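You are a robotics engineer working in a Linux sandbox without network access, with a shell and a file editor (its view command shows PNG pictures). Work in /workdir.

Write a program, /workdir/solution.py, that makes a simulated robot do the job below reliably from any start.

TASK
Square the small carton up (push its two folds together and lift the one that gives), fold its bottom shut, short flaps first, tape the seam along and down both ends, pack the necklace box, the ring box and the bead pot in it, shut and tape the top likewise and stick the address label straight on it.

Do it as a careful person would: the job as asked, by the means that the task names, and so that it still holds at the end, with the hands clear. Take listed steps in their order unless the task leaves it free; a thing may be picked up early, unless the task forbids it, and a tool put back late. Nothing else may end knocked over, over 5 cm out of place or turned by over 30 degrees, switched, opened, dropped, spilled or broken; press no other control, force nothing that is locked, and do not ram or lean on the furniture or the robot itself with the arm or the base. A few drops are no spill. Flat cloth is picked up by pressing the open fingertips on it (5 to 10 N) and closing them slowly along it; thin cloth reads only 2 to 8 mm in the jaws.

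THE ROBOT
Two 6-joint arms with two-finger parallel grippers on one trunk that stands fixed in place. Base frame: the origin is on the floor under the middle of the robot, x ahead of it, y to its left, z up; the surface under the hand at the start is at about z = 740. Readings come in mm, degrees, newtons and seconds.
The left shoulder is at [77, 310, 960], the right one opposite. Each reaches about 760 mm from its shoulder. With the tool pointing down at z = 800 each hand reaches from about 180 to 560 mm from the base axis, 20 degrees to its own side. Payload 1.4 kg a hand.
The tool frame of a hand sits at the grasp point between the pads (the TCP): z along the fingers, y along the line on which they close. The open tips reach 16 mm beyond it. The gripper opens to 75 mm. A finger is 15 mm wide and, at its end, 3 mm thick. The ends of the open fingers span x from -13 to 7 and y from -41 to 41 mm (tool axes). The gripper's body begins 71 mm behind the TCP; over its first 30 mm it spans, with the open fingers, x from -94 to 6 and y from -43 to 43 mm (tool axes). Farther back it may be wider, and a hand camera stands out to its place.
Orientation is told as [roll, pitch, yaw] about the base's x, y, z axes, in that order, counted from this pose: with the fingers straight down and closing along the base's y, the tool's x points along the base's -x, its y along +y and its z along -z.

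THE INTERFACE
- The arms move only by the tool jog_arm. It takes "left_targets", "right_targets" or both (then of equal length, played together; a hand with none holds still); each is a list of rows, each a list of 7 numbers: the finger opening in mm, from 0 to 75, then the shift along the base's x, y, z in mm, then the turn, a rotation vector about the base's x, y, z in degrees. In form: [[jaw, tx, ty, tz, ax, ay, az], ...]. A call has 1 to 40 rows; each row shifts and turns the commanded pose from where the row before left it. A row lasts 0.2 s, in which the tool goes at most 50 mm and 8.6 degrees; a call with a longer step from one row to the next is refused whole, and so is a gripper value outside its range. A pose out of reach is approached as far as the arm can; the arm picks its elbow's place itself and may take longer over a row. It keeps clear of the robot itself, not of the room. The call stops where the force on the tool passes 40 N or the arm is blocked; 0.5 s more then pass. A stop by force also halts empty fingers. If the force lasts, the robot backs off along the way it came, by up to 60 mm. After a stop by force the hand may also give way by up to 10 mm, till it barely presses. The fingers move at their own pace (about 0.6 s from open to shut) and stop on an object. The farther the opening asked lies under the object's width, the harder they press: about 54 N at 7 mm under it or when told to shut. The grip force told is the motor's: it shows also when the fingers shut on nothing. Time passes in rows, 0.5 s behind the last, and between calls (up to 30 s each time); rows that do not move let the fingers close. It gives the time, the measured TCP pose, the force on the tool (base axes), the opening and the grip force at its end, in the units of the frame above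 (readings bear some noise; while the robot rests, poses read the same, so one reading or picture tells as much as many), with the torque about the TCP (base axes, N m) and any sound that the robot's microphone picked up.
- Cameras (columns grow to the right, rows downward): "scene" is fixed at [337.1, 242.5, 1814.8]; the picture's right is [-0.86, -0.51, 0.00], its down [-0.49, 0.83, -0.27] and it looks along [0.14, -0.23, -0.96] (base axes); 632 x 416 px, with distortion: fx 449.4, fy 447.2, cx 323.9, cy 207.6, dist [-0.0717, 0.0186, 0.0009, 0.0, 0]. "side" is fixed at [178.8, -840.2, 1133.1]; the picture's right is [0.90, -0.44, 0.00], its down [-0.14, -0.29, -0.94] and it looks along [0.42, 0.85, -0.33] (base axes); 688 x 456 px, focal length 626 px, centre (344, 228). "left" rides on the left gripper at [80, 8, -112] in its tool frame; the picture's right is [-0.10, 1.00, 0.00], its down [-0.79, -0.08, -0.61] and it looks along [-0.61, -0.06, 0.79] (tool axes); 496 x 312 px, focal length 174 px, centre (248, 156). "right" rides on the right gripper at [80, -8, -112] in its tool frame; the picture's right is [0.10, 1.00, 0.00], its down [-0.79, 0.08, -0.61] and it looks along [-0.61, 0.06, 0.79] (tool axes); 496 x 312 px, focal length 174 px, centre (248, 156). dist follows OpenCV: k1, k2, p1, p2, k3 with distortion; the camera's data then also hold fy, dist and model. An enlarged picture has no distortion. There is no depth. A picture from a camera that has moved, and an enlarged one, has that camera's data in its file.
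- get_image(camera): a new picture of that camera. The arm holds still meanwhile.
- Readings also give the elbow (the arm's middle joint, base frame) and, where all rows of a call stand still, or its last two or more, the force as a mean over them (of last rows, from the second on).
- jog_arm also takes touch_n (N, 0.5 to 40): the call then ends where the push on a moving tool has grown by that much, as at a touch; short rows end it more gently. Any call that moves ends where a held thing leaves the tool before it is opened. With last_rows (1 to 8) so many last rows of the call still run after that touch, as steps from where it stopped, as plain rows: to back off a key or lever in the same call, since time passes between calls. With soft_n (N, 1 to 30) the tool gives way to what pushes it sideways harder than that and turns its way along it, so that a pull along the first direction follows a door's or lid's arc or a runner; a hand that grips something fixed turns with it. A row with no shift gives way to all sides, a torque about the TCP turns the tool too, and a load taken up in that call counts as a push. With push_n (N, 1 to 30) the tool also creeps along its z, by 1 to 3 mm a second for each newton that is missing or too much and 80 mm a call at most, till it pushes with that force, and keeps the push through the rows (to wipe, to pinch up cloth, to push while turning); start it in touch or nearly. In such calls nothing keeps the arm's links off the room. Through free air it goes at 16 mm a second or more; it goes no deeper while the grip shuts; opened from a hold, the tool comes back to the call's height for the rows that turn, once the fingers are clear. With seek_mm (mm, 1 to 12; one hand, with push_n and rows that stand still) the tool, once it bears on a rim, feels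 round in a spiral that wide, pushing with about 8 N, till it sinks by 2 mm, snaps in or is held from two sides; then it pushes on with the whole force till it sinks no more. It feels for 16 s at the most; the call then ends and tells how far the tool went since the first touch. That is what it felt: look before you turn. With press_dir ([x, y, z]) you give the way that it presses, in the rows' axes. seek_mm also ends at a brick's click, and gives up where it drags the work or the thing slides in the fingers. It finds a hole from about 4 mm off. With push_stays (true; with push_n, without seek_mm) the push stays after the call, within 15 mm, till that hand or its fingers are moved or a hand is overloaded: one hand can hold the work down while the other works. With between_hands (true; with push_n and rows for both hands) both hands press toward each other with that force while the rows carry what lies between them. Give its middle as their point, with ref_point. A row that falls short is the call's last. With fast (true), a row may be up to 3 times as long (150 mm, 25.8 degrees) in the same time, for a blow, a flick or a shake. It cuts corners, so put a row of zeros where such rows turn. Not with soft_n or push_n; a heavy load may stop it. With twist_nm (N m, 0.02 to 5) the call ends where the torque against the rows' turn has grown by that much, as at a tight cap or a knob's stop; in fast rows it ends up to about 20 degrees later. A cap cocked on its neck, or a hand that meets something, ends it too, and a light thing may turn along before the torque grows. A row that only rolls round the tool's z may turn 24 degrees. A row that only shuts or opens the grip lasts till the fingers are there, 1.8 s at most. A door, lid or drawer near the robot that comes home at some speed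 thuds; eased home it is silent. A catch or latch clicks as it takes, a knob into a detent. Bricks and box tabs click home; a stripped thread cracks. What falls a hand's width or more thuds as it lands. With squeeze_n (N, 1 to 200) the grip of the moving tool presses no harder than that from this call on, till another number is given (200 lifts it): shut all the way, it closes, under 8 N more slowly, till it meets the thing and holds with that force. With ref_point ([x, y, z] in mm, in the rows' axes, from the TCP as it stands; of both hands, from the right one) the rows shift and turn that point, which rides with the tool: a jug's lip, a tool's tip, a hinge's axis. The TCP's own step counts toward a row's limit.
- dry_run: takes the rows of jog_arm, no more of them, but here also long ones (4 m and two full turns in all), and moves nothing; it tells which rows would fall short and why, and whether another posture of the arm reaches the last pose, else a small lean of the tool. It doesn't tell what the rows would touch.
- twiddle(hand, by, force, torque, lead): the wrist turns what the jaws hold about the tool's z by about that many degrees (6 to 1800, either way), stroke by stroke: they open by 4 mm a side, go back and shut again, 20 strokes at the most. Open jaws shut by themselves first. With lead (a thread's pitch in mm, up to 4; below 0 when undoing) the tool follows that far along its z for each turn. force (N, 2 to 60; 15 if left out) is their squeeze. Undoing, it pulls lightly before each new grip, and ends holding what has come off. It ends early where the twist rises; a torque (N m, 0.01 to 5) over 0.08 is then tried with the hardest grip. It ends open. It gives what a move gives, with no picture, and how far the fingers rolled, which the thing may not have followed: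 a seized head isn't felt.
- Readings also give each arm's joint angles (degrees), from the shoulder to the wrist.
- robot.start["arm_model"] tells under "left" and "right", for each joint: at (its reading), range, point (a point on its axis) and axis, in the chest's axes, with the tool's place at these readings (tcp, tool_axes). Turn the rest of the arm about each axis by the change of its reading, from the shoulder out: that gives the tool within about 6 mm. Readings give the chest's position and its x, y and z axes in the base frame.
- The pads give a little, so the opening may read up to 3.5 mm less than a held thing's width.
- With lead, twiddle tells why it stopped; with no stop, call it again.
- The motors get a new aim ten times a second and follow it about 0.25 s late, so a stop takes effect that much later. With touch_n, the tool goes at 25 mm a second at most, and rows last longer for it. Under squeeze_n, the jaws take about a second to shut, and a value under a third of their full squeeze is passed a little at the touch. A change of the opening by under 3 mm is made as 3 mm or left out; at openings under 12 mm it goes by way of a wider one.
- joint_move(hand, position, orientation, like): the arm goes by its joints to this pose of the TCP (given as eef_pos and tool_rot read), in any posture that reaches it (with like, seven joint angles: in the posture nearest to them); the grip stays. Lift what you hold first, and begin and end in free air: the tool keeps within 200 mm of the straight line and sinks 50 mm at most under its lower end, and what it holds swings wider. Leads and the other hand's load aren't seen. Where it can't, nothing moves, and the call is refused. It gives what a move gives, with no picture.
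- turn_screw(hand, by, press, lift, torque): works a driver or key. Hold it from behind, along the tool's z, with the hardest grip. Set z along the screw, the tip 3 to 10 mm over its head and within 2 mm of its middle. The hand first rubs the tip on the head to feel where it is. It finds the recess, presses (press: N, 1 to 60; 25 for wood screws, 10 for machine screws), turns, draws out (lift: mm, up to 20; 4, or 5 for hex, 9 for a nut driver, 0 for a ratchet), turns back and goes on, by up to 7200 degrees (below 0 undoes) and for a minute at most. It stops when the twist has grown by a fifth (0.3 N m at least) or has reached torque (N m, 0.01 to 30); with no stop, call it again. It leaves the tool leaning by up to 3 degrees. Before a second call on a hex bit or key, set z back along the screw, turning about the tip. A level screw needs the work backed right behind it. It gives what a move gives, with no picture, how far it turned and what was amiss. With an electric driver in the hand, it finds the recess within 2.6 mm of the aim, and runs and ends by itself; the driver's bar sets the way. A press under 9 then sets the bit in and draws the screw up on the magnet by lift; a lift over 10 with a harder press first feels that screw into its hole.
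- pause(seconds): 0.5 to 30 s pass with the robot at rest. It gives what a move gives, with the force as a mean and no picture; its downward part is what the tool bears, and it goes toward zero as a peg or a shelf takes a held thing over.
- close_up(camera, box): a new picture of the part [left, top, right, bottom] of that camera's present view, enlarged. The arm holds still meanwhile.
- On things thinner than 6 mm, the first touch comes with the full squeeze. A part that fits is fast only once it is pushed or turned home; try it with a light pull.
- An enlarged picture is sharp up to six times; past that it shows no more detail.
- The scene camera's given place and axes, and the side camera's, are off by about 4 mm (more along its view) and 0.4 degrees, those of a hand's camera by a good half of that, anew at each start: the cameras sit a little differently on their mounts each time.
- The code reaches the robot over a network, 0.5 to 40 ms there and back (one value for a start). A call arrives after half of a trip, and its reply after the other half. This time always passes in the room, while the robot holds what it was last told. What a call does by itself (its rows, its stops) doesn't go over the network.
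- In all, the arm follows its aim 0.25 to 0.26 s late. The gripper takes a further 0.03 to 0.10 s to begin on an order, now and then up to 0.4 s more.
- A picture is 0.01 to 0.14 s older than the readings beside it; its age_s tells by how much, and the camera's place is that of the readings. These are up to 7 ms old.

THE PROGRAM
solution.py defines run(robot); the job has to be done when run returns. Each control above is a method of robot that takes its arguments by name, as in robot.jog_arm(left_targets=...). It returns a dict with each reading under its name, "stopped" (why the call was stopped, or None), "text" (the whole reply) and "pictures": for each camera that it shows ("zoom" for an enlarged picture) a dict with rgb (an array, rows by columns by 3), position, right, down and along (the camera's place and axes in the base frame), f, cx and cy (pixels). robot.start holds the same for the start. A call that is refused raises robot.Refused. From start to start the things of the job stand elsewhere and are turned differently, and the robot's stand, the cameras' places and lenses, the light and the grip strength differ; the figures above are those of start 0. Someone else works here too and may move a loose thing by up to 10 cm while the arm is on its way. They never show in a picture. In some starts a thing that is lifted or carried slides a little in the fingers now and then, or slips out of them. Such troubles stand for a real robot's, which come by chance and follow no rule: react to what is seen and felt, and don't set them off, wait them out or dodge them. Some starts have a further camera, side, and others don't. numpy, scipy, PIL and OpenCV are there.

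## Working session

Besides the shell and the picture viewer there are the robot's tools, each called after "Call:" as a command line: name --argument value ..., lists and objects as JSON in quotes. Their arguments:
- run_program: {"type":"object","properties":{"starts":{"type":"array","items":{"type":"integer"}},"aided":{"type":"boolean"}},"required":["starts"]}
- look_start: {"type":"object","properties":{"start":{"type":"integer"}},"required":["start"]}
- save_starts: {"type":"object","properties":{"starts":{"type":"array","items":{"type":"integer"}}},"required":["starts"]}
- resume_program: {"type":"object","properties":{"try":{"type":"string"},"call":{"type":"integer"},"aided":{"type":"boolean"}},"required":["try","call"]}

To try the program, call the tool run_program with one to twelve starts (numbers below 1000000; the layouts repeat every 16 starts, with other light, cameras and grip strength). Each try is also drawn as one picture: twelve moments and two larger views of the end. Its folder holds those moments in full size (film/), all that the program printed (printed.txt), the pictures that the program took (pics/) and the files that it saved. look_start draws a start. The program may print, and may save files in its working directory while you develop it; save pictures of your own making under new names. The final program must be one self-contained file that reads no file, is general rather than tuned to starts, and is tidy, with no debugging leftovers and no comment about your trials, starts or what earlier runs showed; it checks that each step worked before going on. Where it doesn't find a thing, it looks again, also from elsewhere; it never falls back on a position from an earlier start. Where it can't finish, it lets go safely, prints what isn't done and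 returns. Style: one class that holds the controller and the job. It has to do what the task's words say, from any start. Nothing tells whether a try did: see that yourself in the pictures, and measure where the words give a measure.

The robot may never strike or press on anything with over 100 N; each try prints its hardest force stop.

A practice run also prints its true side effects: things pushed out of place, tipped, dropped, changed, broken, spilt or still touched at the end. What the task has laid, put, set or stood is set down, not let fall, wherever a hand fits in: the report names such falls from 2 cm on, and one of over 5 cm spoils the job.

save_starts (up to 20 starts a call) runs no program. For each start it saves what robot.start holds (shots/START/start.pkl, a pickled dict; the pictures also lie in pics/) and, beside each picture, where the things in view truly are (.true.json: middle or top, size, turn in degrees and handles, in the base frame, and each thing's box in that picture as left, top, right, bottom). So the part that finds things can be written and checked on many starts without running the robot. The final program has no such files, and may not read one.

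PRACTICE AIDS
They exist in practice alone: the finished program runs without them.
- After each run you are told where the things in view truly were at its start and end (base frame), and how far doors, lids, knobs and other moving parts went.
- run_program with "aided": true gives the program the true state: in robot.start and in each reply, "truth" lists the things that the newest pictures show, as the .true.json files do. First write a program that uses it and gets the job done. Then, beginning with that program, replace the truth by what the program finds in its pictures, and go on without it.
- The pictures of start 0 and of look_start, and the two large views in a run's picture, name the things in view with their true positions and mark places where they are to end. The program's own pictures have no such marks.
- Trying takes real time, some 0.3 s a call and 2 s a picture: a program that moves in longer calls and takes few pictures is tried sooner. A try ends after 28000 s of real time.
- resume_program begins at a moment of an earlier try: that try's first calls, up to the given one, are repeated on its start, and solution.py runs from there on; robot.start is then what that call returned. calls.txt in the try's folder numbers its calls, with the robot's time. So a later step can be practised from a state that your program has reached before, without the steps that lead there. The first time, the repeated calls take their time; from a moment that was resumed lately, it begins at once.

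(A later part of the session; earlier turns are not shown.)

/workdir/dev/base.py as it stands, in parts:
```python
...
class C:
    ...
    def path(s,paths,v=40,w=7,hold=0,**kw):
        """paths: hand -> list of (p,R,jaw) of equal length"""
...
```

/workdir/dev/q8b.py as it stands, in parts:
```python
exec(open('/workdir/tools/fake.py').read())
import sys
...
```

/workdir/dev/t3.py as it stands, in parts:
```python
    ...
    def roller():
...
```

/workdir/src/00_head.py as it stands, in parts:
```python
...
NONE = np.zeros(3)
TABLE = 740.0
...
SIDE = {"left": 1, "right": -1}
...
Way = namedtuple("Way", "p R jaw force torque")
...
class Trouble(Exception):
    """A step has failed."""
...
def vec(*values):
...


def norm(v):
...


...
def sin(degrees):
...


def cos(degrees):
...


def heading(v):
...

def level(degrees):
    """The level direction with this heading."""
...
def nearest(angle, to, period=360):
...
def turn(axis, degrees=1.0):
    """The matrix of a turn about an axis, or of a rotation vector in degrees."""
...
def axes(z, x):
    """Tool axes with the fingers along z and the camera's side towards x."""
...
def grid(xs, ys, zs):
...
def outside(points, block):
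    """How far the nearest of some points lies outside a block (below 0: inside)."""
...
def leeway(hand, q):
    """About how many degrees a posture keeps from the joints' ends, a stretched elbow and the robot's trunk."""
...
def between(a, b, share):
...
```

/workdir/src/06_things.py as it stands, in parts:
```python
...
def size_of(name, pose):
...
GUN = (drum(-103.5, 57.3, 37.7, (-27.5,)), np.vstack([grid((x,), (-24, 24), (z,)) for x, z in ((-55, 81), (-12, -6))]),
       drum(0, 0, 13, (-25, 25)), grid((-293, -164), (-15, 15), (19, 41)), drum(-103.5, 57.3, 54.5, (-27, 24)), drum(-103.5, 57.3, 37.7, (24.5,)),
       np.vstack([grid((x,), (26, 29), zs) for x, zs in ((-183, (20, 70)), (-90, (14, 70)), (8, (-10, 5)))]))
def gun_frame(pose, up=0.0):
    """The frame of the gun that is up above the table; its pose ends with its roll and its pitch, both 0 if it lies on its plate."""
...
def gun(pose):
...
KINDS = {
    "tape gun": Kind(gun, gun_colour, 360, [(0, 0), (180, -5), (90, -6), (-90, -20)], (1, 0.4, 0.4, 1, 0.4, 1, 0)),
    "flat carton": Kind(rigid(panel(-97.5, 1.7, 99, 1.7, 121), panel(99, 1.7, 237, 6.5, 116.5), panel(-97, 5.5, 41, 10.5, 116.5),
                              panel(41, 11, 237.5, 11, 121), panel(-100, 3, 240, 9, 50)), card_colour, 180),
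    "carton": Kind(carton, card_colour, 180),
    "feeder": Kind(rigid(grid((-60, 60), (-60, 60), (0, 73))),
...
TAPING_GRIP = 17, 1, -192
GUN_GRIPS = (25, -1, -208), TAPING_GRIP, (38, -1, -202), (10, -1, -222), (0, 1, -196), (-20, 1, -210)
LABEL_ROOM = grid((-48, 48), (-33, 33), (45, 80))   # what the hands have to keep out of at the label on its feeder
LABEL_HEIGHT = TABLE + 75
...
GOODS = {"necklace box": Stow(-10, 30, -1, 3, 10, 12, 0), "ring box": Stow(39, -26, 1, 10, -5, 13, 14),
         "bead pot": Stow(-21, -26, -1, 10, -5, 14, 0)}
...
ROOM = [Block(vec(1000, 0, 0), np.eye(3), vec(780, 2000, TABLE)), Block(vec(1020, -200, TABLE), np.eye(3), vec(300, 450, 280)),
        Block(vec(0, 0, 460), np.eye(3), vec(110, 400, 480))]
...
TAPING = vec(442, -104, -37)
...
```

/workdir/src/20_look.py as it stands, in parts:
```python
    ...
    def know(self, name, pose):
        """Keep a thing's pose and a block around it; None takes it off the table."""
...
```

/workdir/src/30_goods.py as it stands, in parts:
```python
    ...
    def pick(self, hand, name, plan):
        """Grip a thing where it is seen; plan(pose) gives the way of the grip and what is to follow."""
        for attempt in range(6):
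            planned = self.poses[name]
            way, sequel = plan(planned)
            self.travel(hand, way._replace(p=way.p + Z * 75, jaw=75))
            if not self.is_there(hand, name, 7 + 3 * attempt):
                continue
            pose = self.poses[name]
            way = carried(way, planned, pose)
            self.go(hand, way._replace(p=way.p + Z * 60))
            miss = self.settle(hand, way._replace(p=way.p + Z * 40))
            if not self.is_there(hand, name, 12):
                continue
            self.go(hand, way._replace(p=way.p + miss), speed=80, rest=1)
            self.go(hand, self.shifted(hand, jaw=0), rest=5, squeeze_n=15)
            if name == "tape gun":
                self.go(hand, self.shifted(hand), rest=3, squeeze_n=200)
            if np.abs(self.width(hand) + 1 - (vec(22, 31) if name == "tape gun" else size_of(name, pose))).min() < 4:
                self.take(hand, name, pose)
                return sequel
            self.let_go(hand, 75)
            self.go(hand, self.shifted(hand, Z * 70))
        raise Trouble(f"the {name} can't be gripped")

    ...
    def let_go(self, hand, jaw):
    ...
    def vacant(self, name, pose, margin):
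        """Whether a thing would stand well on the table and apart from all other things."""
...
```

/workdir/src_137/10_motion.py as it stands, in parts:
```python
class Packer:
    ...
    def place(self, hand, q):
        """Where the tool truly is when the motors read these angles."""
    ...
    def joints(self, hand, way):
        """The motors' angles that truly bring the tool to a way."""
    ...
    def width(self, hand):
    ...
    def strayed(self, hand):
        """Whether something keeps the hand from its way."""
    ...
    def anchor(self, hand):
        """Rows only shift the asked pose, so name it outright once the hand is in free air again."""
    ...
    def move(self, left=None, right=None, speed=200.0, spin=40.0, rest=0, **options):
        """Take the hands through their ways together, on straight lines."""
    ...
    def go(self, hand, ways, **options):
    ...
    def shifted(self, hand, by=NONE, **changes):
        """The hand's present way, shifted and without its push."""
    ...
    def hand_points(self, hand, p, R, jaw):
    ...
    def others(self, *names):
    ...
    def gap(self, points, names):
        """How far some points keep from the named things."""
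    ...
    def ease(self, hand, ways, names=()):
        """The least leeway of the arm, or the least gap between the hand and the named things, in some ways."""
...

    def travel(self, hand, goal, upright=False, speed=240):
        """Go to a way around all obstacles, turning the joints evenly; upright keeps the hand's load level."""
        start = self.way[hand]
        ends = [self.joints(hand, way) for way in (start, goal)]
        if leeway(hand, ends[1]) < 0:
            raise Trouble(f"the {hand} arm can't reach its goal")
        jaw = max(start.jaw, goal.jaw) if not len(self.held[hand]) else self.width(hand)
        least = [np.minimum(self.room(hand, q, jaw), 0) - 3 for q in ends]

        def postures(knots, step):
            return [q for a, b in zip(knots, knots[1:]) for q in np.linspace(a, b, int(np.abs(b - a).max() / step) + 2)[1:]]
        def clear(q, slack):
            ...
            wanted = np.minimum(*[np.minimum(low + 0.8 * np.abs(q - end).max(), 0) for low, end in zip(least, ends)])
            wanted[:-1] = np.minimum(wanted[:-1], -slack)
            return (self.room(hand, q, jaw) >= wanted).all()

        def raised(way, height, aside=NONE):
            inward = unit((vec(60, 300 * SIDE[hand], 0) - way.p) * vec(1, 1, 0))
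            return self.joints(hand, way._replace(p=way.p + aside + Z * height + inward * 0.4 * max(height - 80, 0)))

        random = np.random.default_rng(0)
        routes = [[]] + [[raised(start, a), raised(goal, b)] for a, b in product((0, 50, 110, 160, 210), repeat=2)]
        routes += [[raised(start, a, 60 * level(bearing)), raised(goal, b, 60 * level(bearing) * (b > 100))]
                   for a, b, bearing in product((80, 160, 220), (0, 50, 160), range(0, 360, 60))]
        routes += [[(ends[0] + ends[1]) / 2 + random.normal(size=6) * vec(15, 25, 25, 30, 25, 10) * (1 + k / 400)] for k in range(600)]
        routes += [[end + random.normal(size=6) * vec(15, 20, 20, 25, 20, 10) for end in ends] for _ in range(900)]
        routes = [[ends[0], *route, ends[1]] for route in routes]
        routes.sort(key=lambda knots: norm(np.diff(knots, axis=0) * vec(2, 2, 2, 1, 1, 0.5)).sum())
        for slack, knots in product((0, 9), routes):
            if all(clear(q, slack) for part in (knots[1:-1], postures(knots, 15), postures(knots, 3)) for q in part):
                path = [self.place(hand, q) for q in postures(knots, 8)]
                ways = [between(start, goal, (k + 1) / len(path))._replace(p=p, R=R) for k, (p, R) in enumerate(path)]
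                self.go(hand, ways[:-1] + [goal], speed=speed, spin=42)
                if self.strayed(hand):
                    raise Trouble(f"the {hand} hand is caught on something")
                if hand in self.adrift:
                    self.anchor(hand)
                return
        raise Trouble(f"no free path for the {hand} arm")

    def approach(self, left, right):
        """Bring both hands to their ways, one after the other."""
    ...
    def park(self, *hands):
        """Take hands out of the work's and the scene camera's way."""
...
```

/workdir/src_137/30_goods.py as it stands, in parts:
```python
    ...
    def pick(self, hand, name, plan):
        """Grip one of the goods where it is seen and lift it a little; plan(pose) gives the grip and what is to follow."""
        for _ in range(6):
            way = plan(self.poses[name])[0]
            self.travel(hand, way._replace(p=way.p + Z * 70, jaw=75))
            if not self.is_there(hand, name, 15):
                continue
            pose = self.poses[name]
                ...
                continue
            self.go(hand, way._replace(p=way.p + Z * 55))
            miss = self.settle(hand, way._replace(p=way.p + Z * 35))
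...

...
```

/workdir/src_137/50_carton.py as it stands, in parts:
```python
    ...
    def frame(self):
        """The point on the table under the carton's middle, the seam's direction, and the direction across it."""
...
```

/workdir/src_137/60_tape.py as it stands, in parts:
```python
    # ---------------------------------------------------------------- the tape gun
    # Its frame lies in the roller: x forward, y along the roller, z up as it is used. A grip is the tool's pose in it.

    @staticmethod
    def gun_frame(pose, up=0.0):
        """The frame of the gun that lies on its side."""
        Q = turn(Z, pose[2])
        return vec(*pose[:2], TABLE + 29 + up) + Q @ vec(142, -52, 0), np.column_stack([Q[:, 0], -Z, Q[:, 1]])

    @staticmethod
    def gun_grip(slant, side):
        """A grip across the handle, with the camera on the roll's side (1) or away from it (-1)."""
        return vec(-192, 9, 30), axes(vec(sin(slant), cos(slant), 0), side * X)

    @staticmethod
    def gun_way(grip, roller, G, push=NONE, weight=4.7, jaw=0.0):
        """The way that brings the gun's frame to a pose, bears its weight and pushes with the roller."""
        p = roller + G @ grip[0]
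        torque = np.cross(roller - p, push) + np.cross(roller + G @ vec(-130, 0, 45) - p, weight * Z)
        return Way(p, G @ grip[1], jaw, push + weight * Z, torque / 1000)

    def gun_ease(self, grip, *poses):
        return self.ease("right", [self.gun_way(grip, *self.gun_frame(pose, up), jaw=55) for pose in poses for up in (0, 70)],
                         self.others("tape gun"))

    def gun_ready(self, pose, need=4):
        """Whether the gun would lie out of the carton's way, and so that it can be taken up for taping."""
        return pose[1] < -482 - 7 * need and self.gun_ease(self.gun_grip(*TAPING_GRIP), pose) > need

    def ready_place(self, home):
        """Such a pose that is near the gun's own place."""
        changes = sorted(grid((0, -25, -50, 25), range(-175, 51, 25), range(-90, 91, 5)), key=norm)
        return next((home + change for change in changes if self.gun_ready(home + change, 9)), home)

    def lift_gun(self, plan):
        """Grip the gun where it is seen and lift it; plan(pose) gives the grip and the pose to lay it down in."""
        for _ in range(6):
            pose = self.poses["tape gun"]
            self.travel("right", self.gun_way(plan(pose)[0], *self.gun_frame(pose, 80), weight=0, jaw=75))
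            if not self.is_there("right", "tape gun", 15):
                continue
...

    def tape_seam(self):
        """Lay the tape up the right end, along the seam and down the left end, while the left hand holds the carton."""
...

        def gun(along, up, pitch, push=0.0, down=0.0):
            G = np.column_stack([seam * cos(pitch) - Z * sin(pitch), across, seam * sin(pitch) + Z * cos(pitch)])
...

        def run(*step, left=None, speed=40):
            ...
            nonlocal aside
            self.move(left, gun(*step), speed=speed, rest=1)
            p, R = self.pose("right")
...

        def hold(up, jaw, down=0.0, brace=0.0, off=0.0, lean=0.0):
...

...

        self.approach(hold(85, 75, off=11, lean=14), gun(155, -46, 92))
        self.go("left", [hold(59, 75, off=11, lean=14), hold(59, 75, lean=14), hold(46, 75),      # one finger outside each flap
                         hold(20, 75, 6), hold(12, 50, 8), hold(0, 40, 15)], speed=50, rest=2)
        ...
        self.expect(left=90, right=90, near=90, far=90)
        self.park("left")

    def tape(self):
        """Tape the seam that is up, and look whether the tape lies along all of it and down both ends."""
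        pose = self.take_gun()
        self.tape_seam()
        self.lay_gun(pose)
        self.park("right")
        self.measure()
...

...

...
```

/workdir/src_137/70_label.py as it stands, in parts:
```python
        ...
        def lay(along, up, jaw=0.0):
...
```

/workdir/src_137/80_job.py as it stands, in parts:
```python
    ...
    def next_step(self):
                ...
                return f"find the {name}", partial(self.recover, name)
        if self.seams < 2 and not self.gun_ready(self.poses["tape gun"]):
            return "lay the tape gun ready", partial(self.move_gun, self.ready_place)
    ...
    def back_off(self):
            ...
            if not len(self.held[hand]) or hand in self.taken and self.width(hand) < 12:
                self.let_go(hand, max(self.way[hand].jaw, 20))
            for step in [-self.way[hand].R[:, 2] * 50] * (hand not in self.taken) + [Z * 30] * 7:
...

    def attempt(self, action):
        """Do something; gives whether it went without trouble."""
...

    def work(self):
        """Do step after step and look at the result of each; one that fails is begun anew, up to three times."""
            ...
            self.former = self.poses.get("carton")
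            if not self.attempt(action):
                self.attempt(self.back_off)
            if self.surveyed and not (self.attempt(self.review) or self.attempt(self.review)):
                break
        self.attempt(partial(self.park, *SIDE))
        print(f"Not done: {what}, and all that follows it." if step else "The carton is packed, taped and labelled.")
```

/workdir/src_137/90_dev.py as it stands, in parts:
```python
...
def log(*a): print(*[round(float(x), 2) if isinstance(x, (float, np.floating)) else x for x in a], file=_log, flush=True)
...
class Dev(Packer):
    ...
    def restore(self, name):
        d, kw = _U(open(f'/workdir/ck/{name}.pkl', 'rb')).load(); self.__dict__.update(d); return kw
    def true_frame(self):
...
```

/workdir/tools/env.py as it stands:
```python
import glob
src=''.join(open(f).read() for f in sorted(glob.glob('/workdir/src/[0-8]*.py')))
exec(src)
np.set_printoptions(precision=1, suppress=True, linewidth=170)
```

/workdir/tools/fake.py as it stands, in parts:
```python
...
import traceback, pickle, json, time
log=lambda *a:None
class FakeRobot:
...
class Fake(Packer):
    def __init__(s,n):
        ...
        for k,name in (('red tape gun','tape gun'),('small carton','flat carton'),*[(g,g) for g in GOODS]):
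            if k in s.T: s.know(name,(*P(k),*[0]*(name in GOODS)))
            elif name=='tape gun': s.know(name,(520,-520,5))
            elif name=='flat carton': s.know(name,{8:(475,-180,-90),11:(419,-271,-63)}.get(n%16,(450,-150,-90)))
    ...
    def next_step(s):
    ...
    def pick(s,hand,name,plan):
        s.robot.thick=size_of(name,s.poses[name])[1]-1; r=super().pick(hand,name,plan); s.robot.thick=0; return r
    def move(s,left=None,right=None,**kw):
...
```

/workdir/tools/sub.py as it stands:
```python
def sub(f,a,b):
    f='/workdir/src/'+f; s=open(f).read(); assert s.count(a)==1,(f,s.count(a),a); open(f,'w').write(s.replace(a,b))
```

```bash
cd /workdir && cat > /tmp/e4.py <<'EOF'
exec(open('/workdir/tools/sub.py').read())
s=open('/workdir/src/60_tape.py').read()
head='''    # ---------------------------------------------------------------- the tape gun
    # A grip is the tool's pose in the gun's frame.

    @staticmethod
    def gun_grip(slant, side, along, roll=0, lean=0):
        """A grip from above across the handle; if the gun is rolled off its plate, the fingers keep behind that."""
        T = turn(X, -roll - lean)
        return vec(along, 0, 30) + (-22 * X if roll else 9 * T @ Y), T @ axes(vec(sin(slant), cos(slant), 0), side * X)

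    @staticmethod
    def gun_way(grip, roller, G, push=NONE, weight=4.7, jaw=0.0):
        """The way that brings the gun's frame to a pose, bears its weight and pushes with the roller."""
        p = roller + G @ grip[0]
        torque = np.cross(roller - p, push) + np.cross(roller + G @ vec(-130, 0, 45) - p, weight * Z)
        return Way(p, G @ grip[1], jaw, push + weight * Z, torque / 1000)

    def gun_ease(self, grip, pose):
        """How easily the gun is taken up or laid down with a grip."""
        way = self.gun_way(grip, *gun_frame(pose), jaw=55)
        if self.hand_points("right", *way[:3])[:, 2].min() < TABLE:
            return -1
        return self.ease("right", [way._replace(p=way.p + by) for by in (NONE, 70 * Z, -60 * way.R[:, 2])], self.others("tape gun"))

    def gun_ready(self, pose, need=4):
        """Whether the gun would lie out of the carton's way, and so that it can be taken up for taping."""
        return not pose[3] and pose[1] < -482 - 7 * need and self.gun_ease(self.gun_grip(*TAPING_GRIP), pose) > need

    def ready_place(self, home):
        """Such a pose that is near the gun's own place."""
        changes = sorted(map(np.array, product((0, -25, -50, 25), range(-175, 51, 25), range(-90, 91, 5), (0,), (0,))), key=norm)
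        return next((home + change for change in changes if self.gun_ready(home + change, 9)), home)

    def lift_gun(self, plan):
        """Grip the gun and lift it; plan(pose) gives the grip and where it is to go. Gives its pose and that goal."""
        def way(pose):
            grip, goal = plan(pose)
            return self.gun_way(grip, *gun_frame(pose), weight=0, jaw=55), goal

        goal = self.pick("right", "tape gun", way)
        pose = self.taken["right"][1]
        self.gun_home = pose.copy() if self.gun_home is None else self.gun_home
        (roller, G), (p, R) = gun_frame(pose), self.pose("right")
        lean = nearest(heading((R[:, 1] @ G)[1:]), 0, 90)           # the handle settles flat between the pads
        self.grip = (p - roller) @ G, turn(X, -lean) @ G.T @ R
        self.held["right"] = (np.vstack([part[::1 + len(part) // 20] for part in GUN[2:5]]) - self.grip[0]) @ self.grip[1]
        pose[3] += lean * (abs(lean) > 8)
        self.go("right", self.gun_way(self.grip, *gun_frame(pose, 30)), speed=60)
        return pose, goal

    def carry_gun(self, *poses):
        """Carry the heavy gun close over the table through some poses, unless something is in the way."""
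        poses = np.array(poses)
        poses[:, 2] = nearest(poses[:, 2], 140 if self.grip[1][0, 0] > 0 else -40)       # the turn that the wrist can make
        line = [pose for a, b in zip(poses, poses[1:]) for pose in np.linspace(a, b, int(norm((b - a) / (40, 40, 8, 8, 8))) + 2)[1:]]
        *via, goal = [self.gun_way(self.grip, *gun_frame(pose, 30)) for pose in line or poses]
        self.travel("right", goal, via=via)

    def lay_gun(self, *poses):
        """Carry the gun through some poses and let go of it in the last one."""
        pose = poses[-1]
        self.carry_gun(*poses)
        self.go("right", self.gun_way(self.grip, *gun_frame(pose, 10)), speed=60)
        self.go("right", self.gun_way(self.grip, *gun_frame(pose), weight=1), speed=25, rest=1)
        self.let_go("right", 55)
        self.know("tape gun", (*pose[:3], *min(KINDS["tape gun"].rests, key=lambda rest: abs(nearest(rest[0] - pose[3], 0)))))
        self.go("right", self.shifted("right", -60 * self.way["right"].R[:, 2]), speed=80)

    def move_gun(self, place):
        """Lay the gun down in the pose that place(home) gives, or turned as far towards it as the wrist allows.

        One that has fallen is first rolled back, a quarter turn at a time."""
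        def goals(pose):
            if not pose[3]:
                goal = place(pose if self.gun_home is None else self.gun_home)
                return [goal + vec(0, 0, short, 0, 0) for short in sorted(range(-160, 181, 20), key=abs)]
            places = sorted(grid((430, 490, 550), (-480, -540, -600), pose[2] + np.arange(-160, 181, 20)), key=lambda at: norm(at - pose[:3]))
            return [vec(*at, *end) for end in RIGHTING[pose[3]] for at in places if self.vacant("tape gun", (*at, *end), 50)]

        def plan(pose):
            options = goals(pose)
            for lean, need in product((0, 15, -15, 30, -30), (7, 2)):
                styles = [style for style in GUN_GRIPS if self.gun_ease(self.gun_grip(*style, pose[3], lean), pose) > need]
                for goal, style in product(options, styles):
                    if self.gun_ease(self.gun_grip(*style, pose[3]), goal) > need:
                        return self.gun_grip(*style, pose[3], lean), goal
            raise Trouble("the tape gun is out of reach")

        self.lay_gun(*self.lift_gun(plan))

    def take_gun(self):
        """Take the gun up as it is held for taping; gives where it lay."""
        def plan(pose):
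            if not self.gun_ready(pose, 1):
                raise Trouble("the tape gun has been moved")
            return self.gun_grip(*TAPING_GRIP), None

        return self.lift_gun(plan)[0]

'''
s=head+s[s.index('    def tape_seam(self):'):]
open('/workdir/src/60_tape.py','w').write(s)
sub('60_tape.py','''        def gun(along, up, pitch, push=0.0, down=0.0):''','''        def roller(along, up, pitch, push=0.0, down=0.0):''')
sub('60_tape.py','self.move(left, gun(*step), speed','self.move(left, roller(*step), speed')
sub('60_tape.py','''        self.approach(hold(85, 75, off=11, lean=14), gun(155, -46, 92))
''','''        self.travel("left", hold(85, 75, off=11, lean=14))
        upright = vec(*(middle + seam * 207)[:2], heading(seam) + 270, 0, 90)
        route = [self.take_gun(), vec(480, -500, 130, 0, 0), upright - vec(*110 * across[:2], 0, 0, 90)]
        self.carry_gun(*route, upright)
        self.approach(hold(85, 75, off=11, lean=14), roller(155, -46, 92))
''')
sub('60_tape.py','''        self.park("left")

    def tape(self):''','''        self.park("left")
        self.carry_gun(route[-1])
        self.lay_gun(*route[::-1])

    def tape(self):''')
sub('60_tape.py','''        pose = self.take_gun()
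        self.tape_seam()
        self.lay_gun(pose)
''','''        self.tape_seam()
''')
sub('06_things.py','''LABEL_ROOM =''','''# For each roll of a fallen gun, the rolls and pitches from which it settles a quarter turn nearer to lying on its plate.
RIGHTING = {180: ((270, -8), (262, -8)), 90: ((20, 0), (30, 0), (40, 0)), -90: ((-20, 0), (-30, 0), (-40, 0))}
LABEL_ROOM =''')
sub('30_goods.py','way.p + Z * 75, jaw=75','way.p + Z * 70, jaw=75')
sub('30_goods.py','way.p + Z * 60))','way.p + Z * 55))')
sub('10_motion.py','''    def travel(self, hand, goal, upright=False, speed=240):
        """Go to a way around all obstacles, turning the joints evenly; upright keeps the hand's load level."""
''','''    def path(self, hand, goal, upright, via):
        """Ways that lead to a goal around all obstacles: those given, or others that turn the joints evenly."""
''')
sub('10_motion.py','''        random = np.random.default_rng(0)
''','''        if via and all(clear(self.joints(hand, way), 9) for way in via):
            return via
        if via: log('via blocked')
        random = np.random.default_rng(0)
''')
sub('10_motion.py','''                path = [self.place(hand, q) for q in postures(knots, 8)]
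                ways = [between(start, goal, (k + 1) / len(path))._replace(p=p, R=R) for k, (p, R) in enumerate(path)]
                self.go(hand, ways[:-1] + [goal], speed=speed, spin=42)
                if self.strayed(hand):
                    raise Trouble(f"the {hand} hand is caught on something")
                if hand in self.adrift:
                    self.anchor(hand)
                return
        raise Trouble(f"no free path for the {hand} arm")
''','''                places = [self.place(hand, q) for q in postures(knots, 8)]
                return [between(start, goal, (k + 1) / len(places))._replace(p=p, R=R) for k, (p, R) in enumerate(places[:-1])]
        raise Trouble(f"no free path for the {hand} arm")

    def travel(self, hand, goal, upright=False, via=()):
        """Go to a way through free air; upright keeps the hand's load level."""
        self.go(hand, [*self.path(hand, goal, upright, via), goal], speed=240, spin=42)
        if self.strayed(hand):
            raise Trouble(f"the {hand} hand is caught on something")
        if hand in self.adrift:
            self.anchor(hand)
''')
sub('80_job.py','''        if self.seams < 2 and not self.gun_ready''','''        if self.poses["tape gun"][3]:
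            return "turn the fallen tape gun back", partial(self.move_gun, None)
        if self.seams < 2 and not self.gun_ready''')
sub('80_job.py','self.let_go(hand, max(self.way[hand].jaw, 20))','self.let_go(hand, min(max(self.way[hand].jaw, self.width(hand) + 20), 75))')
sub('80_job.py','''            if not self.attempt(action):
                self.attempt(self.back_off)
            if self.surveyed and not (self.attempt(self.review) or self.attempt(self.review)):
                break
''','''            if not self.attempt(action):
                self.insist(self.back_off)
            if self.surveyed and not self.insist(self.review, self.back_off):
                break
''')
sub('80_job.py','''    def work(self):''','''    def insist(self, action, remedy=lambda: None):
        """Try something up to three times, with a remedy after each failure; gives whether it worked."""
        for _ in range(3):
            if self.attempt(action):
                return True
            self.attempt(remedy)
        return False

    def work(self):''')
EOF
python3 /tmp/e4.py; grep -n "travel(.*speed" src/*.py; python3 - <<'EOF'
s=open('/workdir/tools/fake.py').read()
s=s.replace("s.know(name,(*P(k),*[0]*(name in GOODS)))","s.know(name,(*P(k),*KINDS[name].rests[0]))").replace("s.know(name,(520,-520,5))","s.know(name,(520,-520,5,0,0))")
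s=s.replace("s.robot.thick=size_of(name,s.poses[name])[1]-1; r=super().pick(hand,name,plan); s.robot.thick=0; return r","s.robot.thick=21 if name=='tape gun' else size_of(name,s.poses[name])[1]-1; r=super().pick(hand,name,plan); s.robot.thick=22*(name=='tape gun'); return r")
s=s.replace("log=lambda *a:None","log=lambda *a:print(*a) if 'via' in str(a[0]) else None")
open('/workdir/tools/fake.py','w').write(s)
s=open('/workdir/dev/q8b.py').read().replace('408,5)','408,5,0,0)').replace('613,5)','613,5,0,0)')
open('/workdir/dev/q8b.py','w').write(s)
s=open('/workdir/src/90_dev.py').read().replace("self.__dict__.update(d); return kw","""self.__dict__.update(d); g = self.poses.get('tape gun')
        if g is not None and len(g) == 3: self.know('tape gun', (*g, 0, 0))
        if self.gun_home is not None and len(self.gun_home) == 3: self.gun_home = vec(*self.gun_home, 0, 0)
        return kw""")
open('/workdir/src/90_dev.py','w').write(s)
EOF
(python3 dev/q8b.py 1 & python3 dev/q8b.py 14; wait) 2>&1 | tail -30
```

```text
== layout 14 [ 449. -613.    5.    0.    0.]
via blocked
trouble: the right arm can't reach its goal
via blocked
trouble: the right arm can't reach its goal
via blocked
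trouble: the right arm can't reach its goal
via blocked
trouble: the right arm can't reach its goal
Not done: tape the bottom, and all that follows it.
['tape the bottom', 'tape the bottom', 'tape the bottom'] 14 388 5.9 24
{'pickr': [13, -11, 'tape gun', 0, 0, array([0., 0., 0., 0., 0., 0.])], 'pickl': [21, 13, 'label', 0, 0, array([0., 0., 0., 0., 0., 0.])], 'square_upl': [41, 10, 'label', 83, 16, array([ 4.,  2.,  3., 12.,  6.,  3.])], 'bend_overl': [40, 11, 'label', 28, 5, array([1., 2., 0., 3., 1., 1.])]}
== layout 1 [ 548. -613.    5.    0.    0.]
via blocked
trouble: the right arm can't reach its goal
via blocked
trouble: the right arm can't reach its goal
via blocked
trouble: the right arm can't reach its goal
via blocked
trouble: the right arm can't reach its goal
Not done: tape the bottom, and all that follows it.
['tape the bottom', 'tape the bottom', 'tape the bottom'] 14 380 8.6 33
{'pickr': [9, -11, 'tape gun', 0, 0, array([0., 0., 0., 0., 0., 0.])]}
```

```bash
cd /workdir && cat > dev/g6.py <<'EOF'
exec(open('/workdir/tools/fake.py').read())
c=Fake(14); c.know('flat carton',None); c.know('carton',(*TAPING,0,0,90,90,90,90,90)); c.know('tape gun',None)
grip=c.gun_grip(*TAPING_GRIP); middle,seam,across=c.frame()
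def lee(pose,up=30):
    w=c.gun_way(grip,*gun_frame(pose,up)); q=c.joints('right',w); return round(leeway('right',q)),q.round(),w.p.round()
upright=vec(*(middle+seam*207)[:2],233,0,90)
for up in (20,30,42,110): print(up,lee(upright,up))
G=np.column_stack([seam*cos(92)-Z*sin(92),across,seam*sin(92)+Z*cos(92)])
for h in (101,171):
    w=c.gun_way(grip,middle+seam*155+Z*(h-46),G); q=c.joints('right',w); print(q,leeway('right',q),w.p)
for pitch in (0,15,30,45,60,75,90):
    print(pitch,[lee(upright-vec(*d*across[:2],0,0,90-pitch))[0] for d in (0,30,60,90,120,150,180)],lee(upright-vec(*110*across[:2],0,0,90-pitch))[1:])
for yaw in range(30,240,20): print(yaw,[lee(vec(x,-500,yaw,0,0))[0] for x in (400,440,480,520,560)],lee(vec(480,-500,yaw,0,0))[1])
EOF
python3 dev/g6.py
```

```text
20 (35, array([ -3.,  30.,  97.,  -8.,  37., -24.]), array([ 595., -208.,  965.]))
30 (35, array([ -3.,  29.,  96.,  -6.,  37., -24.]), array([ 595., -208.,  975.]))
42 (34, array([ -3.,  28.,  94.,  -3.,  37., -24.]), array([ 595., -208.,  987.]))
110 (29, array([ -3.,  25.,  83.,  11.,  37., -24.]), array([ 595., -208., 1055.]))
[ -3.9  29.8  91.5  -1.7  36.2 -22.5] 32.862509580999685 [ 600.5 -212.2  985.8]
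[ -3.9  27.   79.5  13.1  36.2 -22.5] 26.888909765885607 [ 600.5 -212.2 1055.8]
0 [-7, -6, -6, -6, -6, -6, 5] (array([ 11.,  85.,  14.,  94., 101., -40.]), array([ 554., -263.,  790.]))
15 [-6, -6, -6, -6, -6, 9, 16] (array([  8.,  77.,  14.,  91.,  91., -45.]), array([ 554., -263.,  841.]))
30 [-6, -6, -6, 4, 12, 17, 22] (array([  5.,  54.,  45.,  72.,  80., -48.]), array([ 552., -265.,  887.]))
45 [-6, 0, 10, 16, 20, 23, 26] (array([ -0.,  40.,  63.,  59.,  68., -50.]), array([ 549., -270.,  926.]))
60 [12, 17, 21, 24, 26, 28, 30] (array([ -6.,  30.,  77.,  47.,  54., -50.]), array([ 543., -277.,  956.]))
75 [25, 28, 30, 32, 33, 34, 34] (array([-11.,  23.,  91.,  31.,  40., -48.]), array([ 537., -286.,  972.]))
90 [35, 33, 30, 26, 23, 20, 18] (array([-16.,  19., 106.,   5.,  26., -38.]), array([ 529., -296.,  975.]))
30 [19, 15, 10, 7, 4] [-43.  45.  92.  38.  74. 108.]
50 [32, 28, 22, 14, -3] [-43.  57.  69.  55.  73.  87.]
70 [22, 15, 3, -6, -6] [-41.  75.  32.  79.  74.  68.]
90 [11, -6, -6, -6, -6] [-38.  85.  14.  92.  77.  51.]
110 [-8, -7, -7, -6, -6] [-34.  85.  14.  95.  80.  35.]
130 [-10, -9, -9, -8, -8] [-29.  86.  14.  97.  84.  20.]
150 [-10, -10, -10, -9, -9] [-24.  86.  14.  98.  88.   5.]
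170 [-10, -10, -9, -9, -9] [-20.  86.  14.  97.  93.  -9.]
190 [6, -9, -8, -8, -8] [-16.  85.  14.  96.  97. -25.]
210 [20, 8, -6, -6, -6] [-12.  85.  14.  94. 101. -41.]
230 [31, 22, 11, -6, -6] [ -9.  68.  48.  74. 105. -58.]
```

```bash
cd /workdir && cat >> dev/g6.py <<'EOF'
print()
for home in ((550,-570,31),(444,-558,25),(505,-564,25),(537,-596,26),(450,-608,20),(500,-560,30)):
  for turning in ((470,-490,120,0,18),(450,-490,120,0,15),(450,-470,110,0,12)):
    poses=np.array([(*home,0,0),turning,upright-vec(*160*across[:2],0,0,72),upright])
    line=[pose for a,b in zip(poses,poses[1:]) for pose in np.linspace(a,b,int(norm((b-a)/(40,40,8,8,8)))+2)[1:]]
    c.held['right']=(np.vstack([part[::1+len(part)//20] for part in GUN[2:5]])-grip[0])@grip[1]
    ws=[c.gun_way(grip,*gun_frame(p,30)) for p in line]
    print(home,turning,len(line),min(lee(p)[0] for p in line),min(round(c.gap(c.hand_points('right',*w[:3]),['carton'])) for w in ws),min(round(outside(c.hand_points('right',*w[:3]),ROOM[1])) for w in ws))
EOF
python3 dev/g6.py | tail -18
```

```text
(550, -570, 31) (470, -490, 120, 0, 18) 37 -6 39 20
(550, -570, 31) (450, -490, 120, 0, 15) 37 -6 39 21
(550, -570, 31) (450, -470, 110, 0, 12) 37 -6 39 22
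(444, -558, 25) (470, -490, 120, 0, 18) 38 -6 39 33
(444, -558, 25) (450, -490, 120, 0, 15) 38 -6 39 39
(444, -558, 25) (450, -470, 110, 0, 12) 37 -6 39 34
(505, -564, 25) (470, -490, 120, 0, 18) 38 -6 39 33
(505, -564, 25) (450, -490, 120, 0, 15) 38 -6 39 39
(505, -564, 25) (450, -470, 110, 0, 12) 38 -6 39 34
(537, -596, 26) (470, -490, 120, 0, 18) 38 -6 39 28
(537, -596, 26) (450, -490, 120, 0, 15) 38 -6 39 29
(537, -596, 26) (450, -470, 110, 0, 12) 38 -6 39 30
(450, -608, 20) (470, -490, 120, 0, 18) 39 -6 39 33
(450, -608, 20) (450, -490, 120, 0, 15) 38 -6 39 39
(450, -608, 20) (450, -470, 110, 0, 12) 38 -6 39 34
(500, -560, 30) (470, -490, 120, 0, 18) 37 -6 39 33
(500, -560, 30) (450, -490, 120, 0, 15) 37 -6 39 39
(500, -560, 30) (450, -470, 110, 0, 12) 37 -6 39 34
```

```bash
cd /workdir && cat >> dev/g6.py <<'EOF'
print([lee(p)[0] for p in line])
for pitch in (0,10,20,30):
  for y in (-520,-470):
    print('pitch',pitch,'y',y)
    for yaw in range(30,240,25): print('  ',yaw,[lee(vec(x,y,yaw,0,pitch))[0] for x in (340,380,420,460,500,540)])
EOF
python3 dev/g6.py | tail -81 | pr -2 -t -w 120
```

```text
[18, 15, 12, 8, 4, 0, -6, -6, -6, -6, -6, -6, -6, -6, -6, - pitch 20 y -520
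pitch 0 y -520						       30 [19, 16, 11, 8, 5, 2]
   30 [0, 16, 19, 14, 11, 7]				       55 [31, 29, 24, 16, 4, -6]
   55 [25, 29, 24, 18, 9, -6]				       80 [29, 24, 16, 4, -6, -6]
   80 [22, 16, 6, -6, -6, -6]				       105 [26, 19, 9, -6, -6, -6]
   105 [11, -6, -7, -7, -6, -6]				       130 [25, 17, 6, -6, -6, -6]
   130 [4, -10, -9, -9, -9, -8]				       155 [27, 19, 8, -6, -6, -6]
   155 [6, -10, -10, -10, -9, -9]			       180 [30, 23, 14, -6, -6, -6]
   180 [16, 4, -9, -9, -9, -9]				       205 [35, 29, 22, 11, -6, -6]
   205 [29, 21, 9, -7, -6, -6]				       230 [37, 34, 29, 21, 10, -6]
   230 [40, 33, 26, 17, -5, -6]				    pitch 20 y -470
pitch 0 y -470						       30 [15, 10, 6, 2, 0, -3]
   30 [0, 16, 14, 9, 5, 2]				       55 [29, 33, 29, 23, 15, -2]
   55 [17, 33, 32, 26, 20, 10]				       80 [35, 30, 24, 15, -1, -6]
   80 [31, 25, 19, 9, -6, -6]				       105 [32, 26, 18, 6, -6, -6]
   105 [21, 14, -1, -6, -6, -6]				       130 [30, 24, 15, -6, -6, -6]
   130 [14, 3, -9, -9, -8, -8]				       155 [31, 24, 15, -6, -6, -6]
   155 [14, 1, -10, -10, -10, -9]			       180 [34, 27, 19, 7, -6, -6]
   180 [20, 10, -10, -9, -9, -9]			       205 [37, 32, 25, 16, -6, -6]
   205 [30, 22, 12, -8, -7, -7]				       230 [39, 36, 31, 24, 14, -6]
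   230 [41, 35, 27, 18, 2, -6]				    pitch 30 y -520
pitch 10 y -520						       30 [15, 11, 7, 4, -1, -13]
   30 [6, 20, 15, 11, 8, 5]				       55 [29, 24, 19, 11, -8, -8]
   55 [25, 30, 25, 18, 8, -6]				       80 [31, 26, 19, 8, -6, -6]
   80 [26, 21, 13, -6, -6, -6]				       105 [30, 24, 17, 4, -6, -6]
   105 [20, 12, -6, -6, -6, -6]				       130 [31, 25, 17, 4, -6, -6]
   130 [17, 7, -6, -6, -6, -6]				       155 [32, 26, 19, 7, -6, -6]
   155 [19, 9, -6, -6, -6, -6]				       180 [34, 29, 22, 12, -6, -6]
   180 [25, 17, 1, -6, -6, -6]				       205 [37, 32, 25, 17, 4, -6]
   205 [33, 26, 17, 0, -6, -6]				       230 [33, 30, 27, 22, 12, -6]
   230 [41, 35, 28, 19, 6, -6]				    pitch 30 y -470
pitch 10 y -470						       30 [9, 5, 1, -2, -5, -10]
   30 [6, 15, 10, 6, 3, 0]				       55 [30, 27, 22, 15, 6, -9]
   55 [21, 36, 31, 26, 18, 7]				       80 [34, 30, 25, 16, 2, -6]
   80 [33, 28, 22, 13, -6, -6]				       105 [35, 30, 23, 14, -6, -6]
   105 [28, 21, 12, -6, -6, -6]				       130 [35, 29, 22, 13, -6, -6]
   130 [24, 17, 3, -6, -6, -6]				       155 [36, 30, 24, 14, -6, -6]
   155 [24, 16, 2, -6, -6, -6]				       180 [38, 32, 26, 18, 4, -6]
   180 [28, 21, 10, -6, -6, -6]				       205 [40, 35, 29, 21, 11, -6]
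   205 [34, 28, 20, 8, -6, -6]				       230 [36, 34, 31, 25, 17, 1]
   230 [42, 37, 30, 22, 10, -6]
```

```bash
cd /workdir && cat > dev/g7.py <<'EOF'
exec(open('/workdir/dev/g6.py').read().split('for up in')[0])
c.held['right']=(np.vstack([part[::1+len(part)//20] for part in GUN[2:5]])-grip[0])@grip[1]
def ev(poses):
    poses=np.array(poses,float)
    line=[pose for a,b in zip(poses,poses[1:]) for pose in np.linspace(a,b,int(norm((b-a)/(40,40,8,8,8)))+2)[1:]]
    ws=[c.gun_way(grip,*gun_frame(p,30)) for p in line]
    return min(lee(p)[0] for p in line),min(round(c.gap(c.hand_points('right',*w[:3]),['carton'])) for w in ws),len(line)
for pitch in (15,22,30):
  for x,y in ((420,-440),(440,-440),(460,-440),(440,-410),(460,-410),(480,-410)):
    W=[(x,y,90,0,pitch),(x,y,180,0,pitch),upright-vec(*160*across[:2],0,0,90-pitch),upright]
    print(pitch,x,y,[ev([(*h,0,0),W[0]]) for h in ((550,-570,31),(444,-558,25),(537,-596,26),(450,-608,20))],ev(W[:2]),ev(W[1:3]),ev(W[2:]), ev([W[1],W[3]]))
EOF
python3 dev/g7.py
```

```text
15 420 -440 [(8, 60, 9), (20, 60, 9), (9, 60, 10), (18, 60, 10)] (14, 59, 12) (12, 73, 8) (13, 39, 11) (20, 31, 14)
15 440 -440 [(7, 60, 9), (20, 60, 9), (8, 60, 10), (18, 60, 10)] (6, 54, 12) (11, 73, 8) (13, 39, 11) (15, 32, 14)
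15 460 -440 [(5, 67, 9), (15, 67, 9), (6, 67, 10), (15, 67, 10)] (-6, 52, 12) (3, 73, 8) (13, 39, 11) (9, 34, 14)
15 440 -410 [(8, 31, 10), (19, 31, 10), (10, 31, 10), (17, 31, 11)] (10, 25, 12) (11, 73, 7) (13, 39, 11) (17, 28, 14)
15 460 -410 [(7, 40, 9), (19, 40, 10), (9, 40, 10), (17, 40, 11)] (-1, 22, 12) (6, 73, 7) (13, 39, 11) (11, 31, 13)
15 480 -410 [(6, 54, 9), (14, 54, 10), (7, 54, 10), (14, 54, 11)] (-6, 21, 12) (-6, 73, 7) (13, 39, 11) (2, 33, 13)
22 420 -440 [(7, 63, 10), (20, 63, 10), (9, 63, 10), (18, 63, 11)] (20, 62, 12) (15, 80, 8) (16, 39, 10) (25, 31, 13)
22 440 -440 [(6, 63, 9), (19, 63, 10), (7, 63, 10), (17, 63, 11)] (14, 57, 12) (15, 80, 8) (16, 39, 10) (21, 32, 13)
22 460 -440 [(4, 69, 9), (17, 69, 10), (5, 69, 10), (16, 69, 11)] (8, 55, 12) (13, 80, 8) (16, 39, 10) (16, 34, 13)
22 440 -410 [(8, 34, 10), (19, 34, 10), (9, 34, 10), (17, 34, 11)] (17, 28, 12) (15, 80, 7) (16, 39, 10) (22, 29, 13)
22 460 -410 [(7, 42, 10), (19, 42, 10), (8, 42, 10), (17, 42, 11)] (11, 25, 12) (14, 80, 7) (16, 39, 10) (18, 31, 13)
22 480 -410 [(5, 55, 10), (15, 55, 10), (6, 55, 10), (15, 55, 11)] (2, 24, 12) (8, 80, 7) (16, 39, 10) (12, 33, 13)
30 420 -440 [(7, 69, 10), (19, 69, 10), (8, 69, 11), (17, 69, 11)] (25, 68, 12) (19, 89, 8) (19, 39, 9) (29, 30, 13)
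30 440 -440 [(5, 69, 10), (19, 69, 10), (6, 69, 10), (17, 69, 11)] (21, 63, 12) (19, 89, 8) (19, 39, 9) (26, 32, 13)
30 460 -440 [(2, 75, 10), (18, 75, 10), (4, 75, 10), (17, 75, 11)] (16, 61, 12) (19, 89, 8) (19, 39, 9) (22, 34, 12)
30 440 -410 [(7, 40, 10), (19, 40, 10), (9, 40, 11), (17, 40, 11)] (23, 34, 12) (19, 89, 7) (19, 39, 9) (27, 28, 12)
30 460 -410 [(6, 47, 10), (19, 47, 10), (7, 47, 11), (17, 47, 11)] (18, 31, 12) (19, 89, 7) (19, 39, 9) (24, 31, 12)
30 480 -410 [(3, 59, 10), (16, 59, 10), (5, 59, 11), (16, 59, 11)] (13, 29, 12) (17, 89, 7) (19, 39, 9) (20, 33, 12)
```

```bash
cd /workdir && cat > /tmp/e5.py <<'EOF'
exec(open('/workdir/tools/sub.py').read())
sub('60_tape.py','''        upright = vec(*(middle + seam * 207)[:2], heading(seam) + 270, 0, 90)
        route = [self.take_gun(), vec(480, -500, 130, 0, 0), upright - vec(*110 * across[:2], 0, 0, 90)]
        self.carry_gun(*route, upright)
''','''        route = [self.take_gun(), *GUN_ROUTE]
        self.carry_gun(*route, vec(*(middle + seam * 207)[:2], heading(seam) + 270, 0, 90))
''')
sub('06_things.py','''# For each roll of a fallen gun''','''GUN_ROUTE = vec(440, -440, 90, 0, 22), vec(440, -440, 180, 0, 22)        # its poses while it is turned round for taping
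# For each roll of a fallen gun''')
EOF
python3 /tmp/e5.py; (python3 dev/q8b.py 1 & python3 dev/q8b.py 14; wait) 2>&1 | tail -30 | cut -c1-400
cat > dev/g8.py <<'EOF'
exec(open('/workdir/tools/fake.py').read())
import sys
log=lambda *a:None
rng=np.random.default_rng(int(sys.argv[1]))
for k in range(14):
    c=Fake(14); c.know('flat carton',None); c.know('carton',(*TAPING,0,0,90,90,90,90,90)); c.gun_home=vec(500,-560,5,0,0); c.surveyed=True
    while True:
        g=vec(rng.uniform(380,680),rng.uniform(-620,-150),rng.uniform(-180,180),*KINDS['tape gun'].rests[k%4])
        c.know('tape gun',None)
        if c.vacant('tape gun',g,3) and np.vstack(gun(g))[:,0].max()<740: break
    c.know('tape gun',g); c.park(*SIDE); t=time.time(); out=[]
    try:
        for _ in range(5):
            what,act=c.next_step()
            if 'gun' not in what: break
            act(); c.park(*SIDE); out.append(c.poses['tape gun'].round().astype(int).tolist())
    except Trouble as e: out.append(str(e))
    print(g.round(),out,round(time.time()-t),round(c.least))
EOF
(python3 dev/g8.py 1 > /tmp/o1 & python3 dev/g8.py 2 > /tmp/o2; wait) 2>&1 | tail; cat /tmp/o1 /tmp/o2
```

```text
== layout 1 [ 548. -613.    5.    0.    0.]
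The carton is packed, taped and labelled.
['tape the top', 'stick the label on', 'put the tape gun back'] 24 435 4.5 58
{'pickr': [9, -11, 'tape gun', 0, 0, array([0., 0., 0., 0., 0., 0.])], 'pickTr': [9, -11, 'tape gun', 0, 0, array([0., 0., 0., 0., 0., 0.])]}
== layout 14 [ 449. -613.    5.    0.    0.]
The carton is packed, taped and labelled.
['slide the carton to where it can tape the top', 'tape the top', 'stick the label on'] 23 422 4.5 63
{'pickr': [13, -11, 'tape gun', 0, 0, array([0., 0., 0., 0., 0., 0.])], 'pickl': [21, 13, 'label', 0, 0, array([0., 0., 0., 0., 0., 0.])], 'square_upl': [41, 10, 'label', 83, 16, array([ 4.,  2.,  3., 12.,  6.,  3.])], 'bend_overl': [40, 11, 'label', 28, 5, array([1., 2., 0., 3., 1., 1.])], 'carryTl': [15, 6, 'label', 43, 9, array([0., 1., 2., 5., 3., 1.])], 'pickTr': [8, -11, 'tape gun', 0, 0, ar
    act(); c.park(*SIDE); out.append(c.poses['tape gun'].round().astype(int).tolist())
    ~~~^^
  File "<string>", line 1653, in move_gun
  File "<string>", line 1604, in lift_gun
  File "<string>", line 61, in pick
  File "<string>", line 1028, in pick
  File "<string>", line 1601, in way
  File "<string>", line 1645, in plan
  File "<string>", line 1639, in goals
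TypeError: 'NoneType' object is not callable
[ 516. -557.  -35.    0.    0.] [[500, -560, 30, 0, 0]] 0 6
[ 458. -480.  113.    0.    0.] [[500, -560, -110, 0, 0]] 0 6
```

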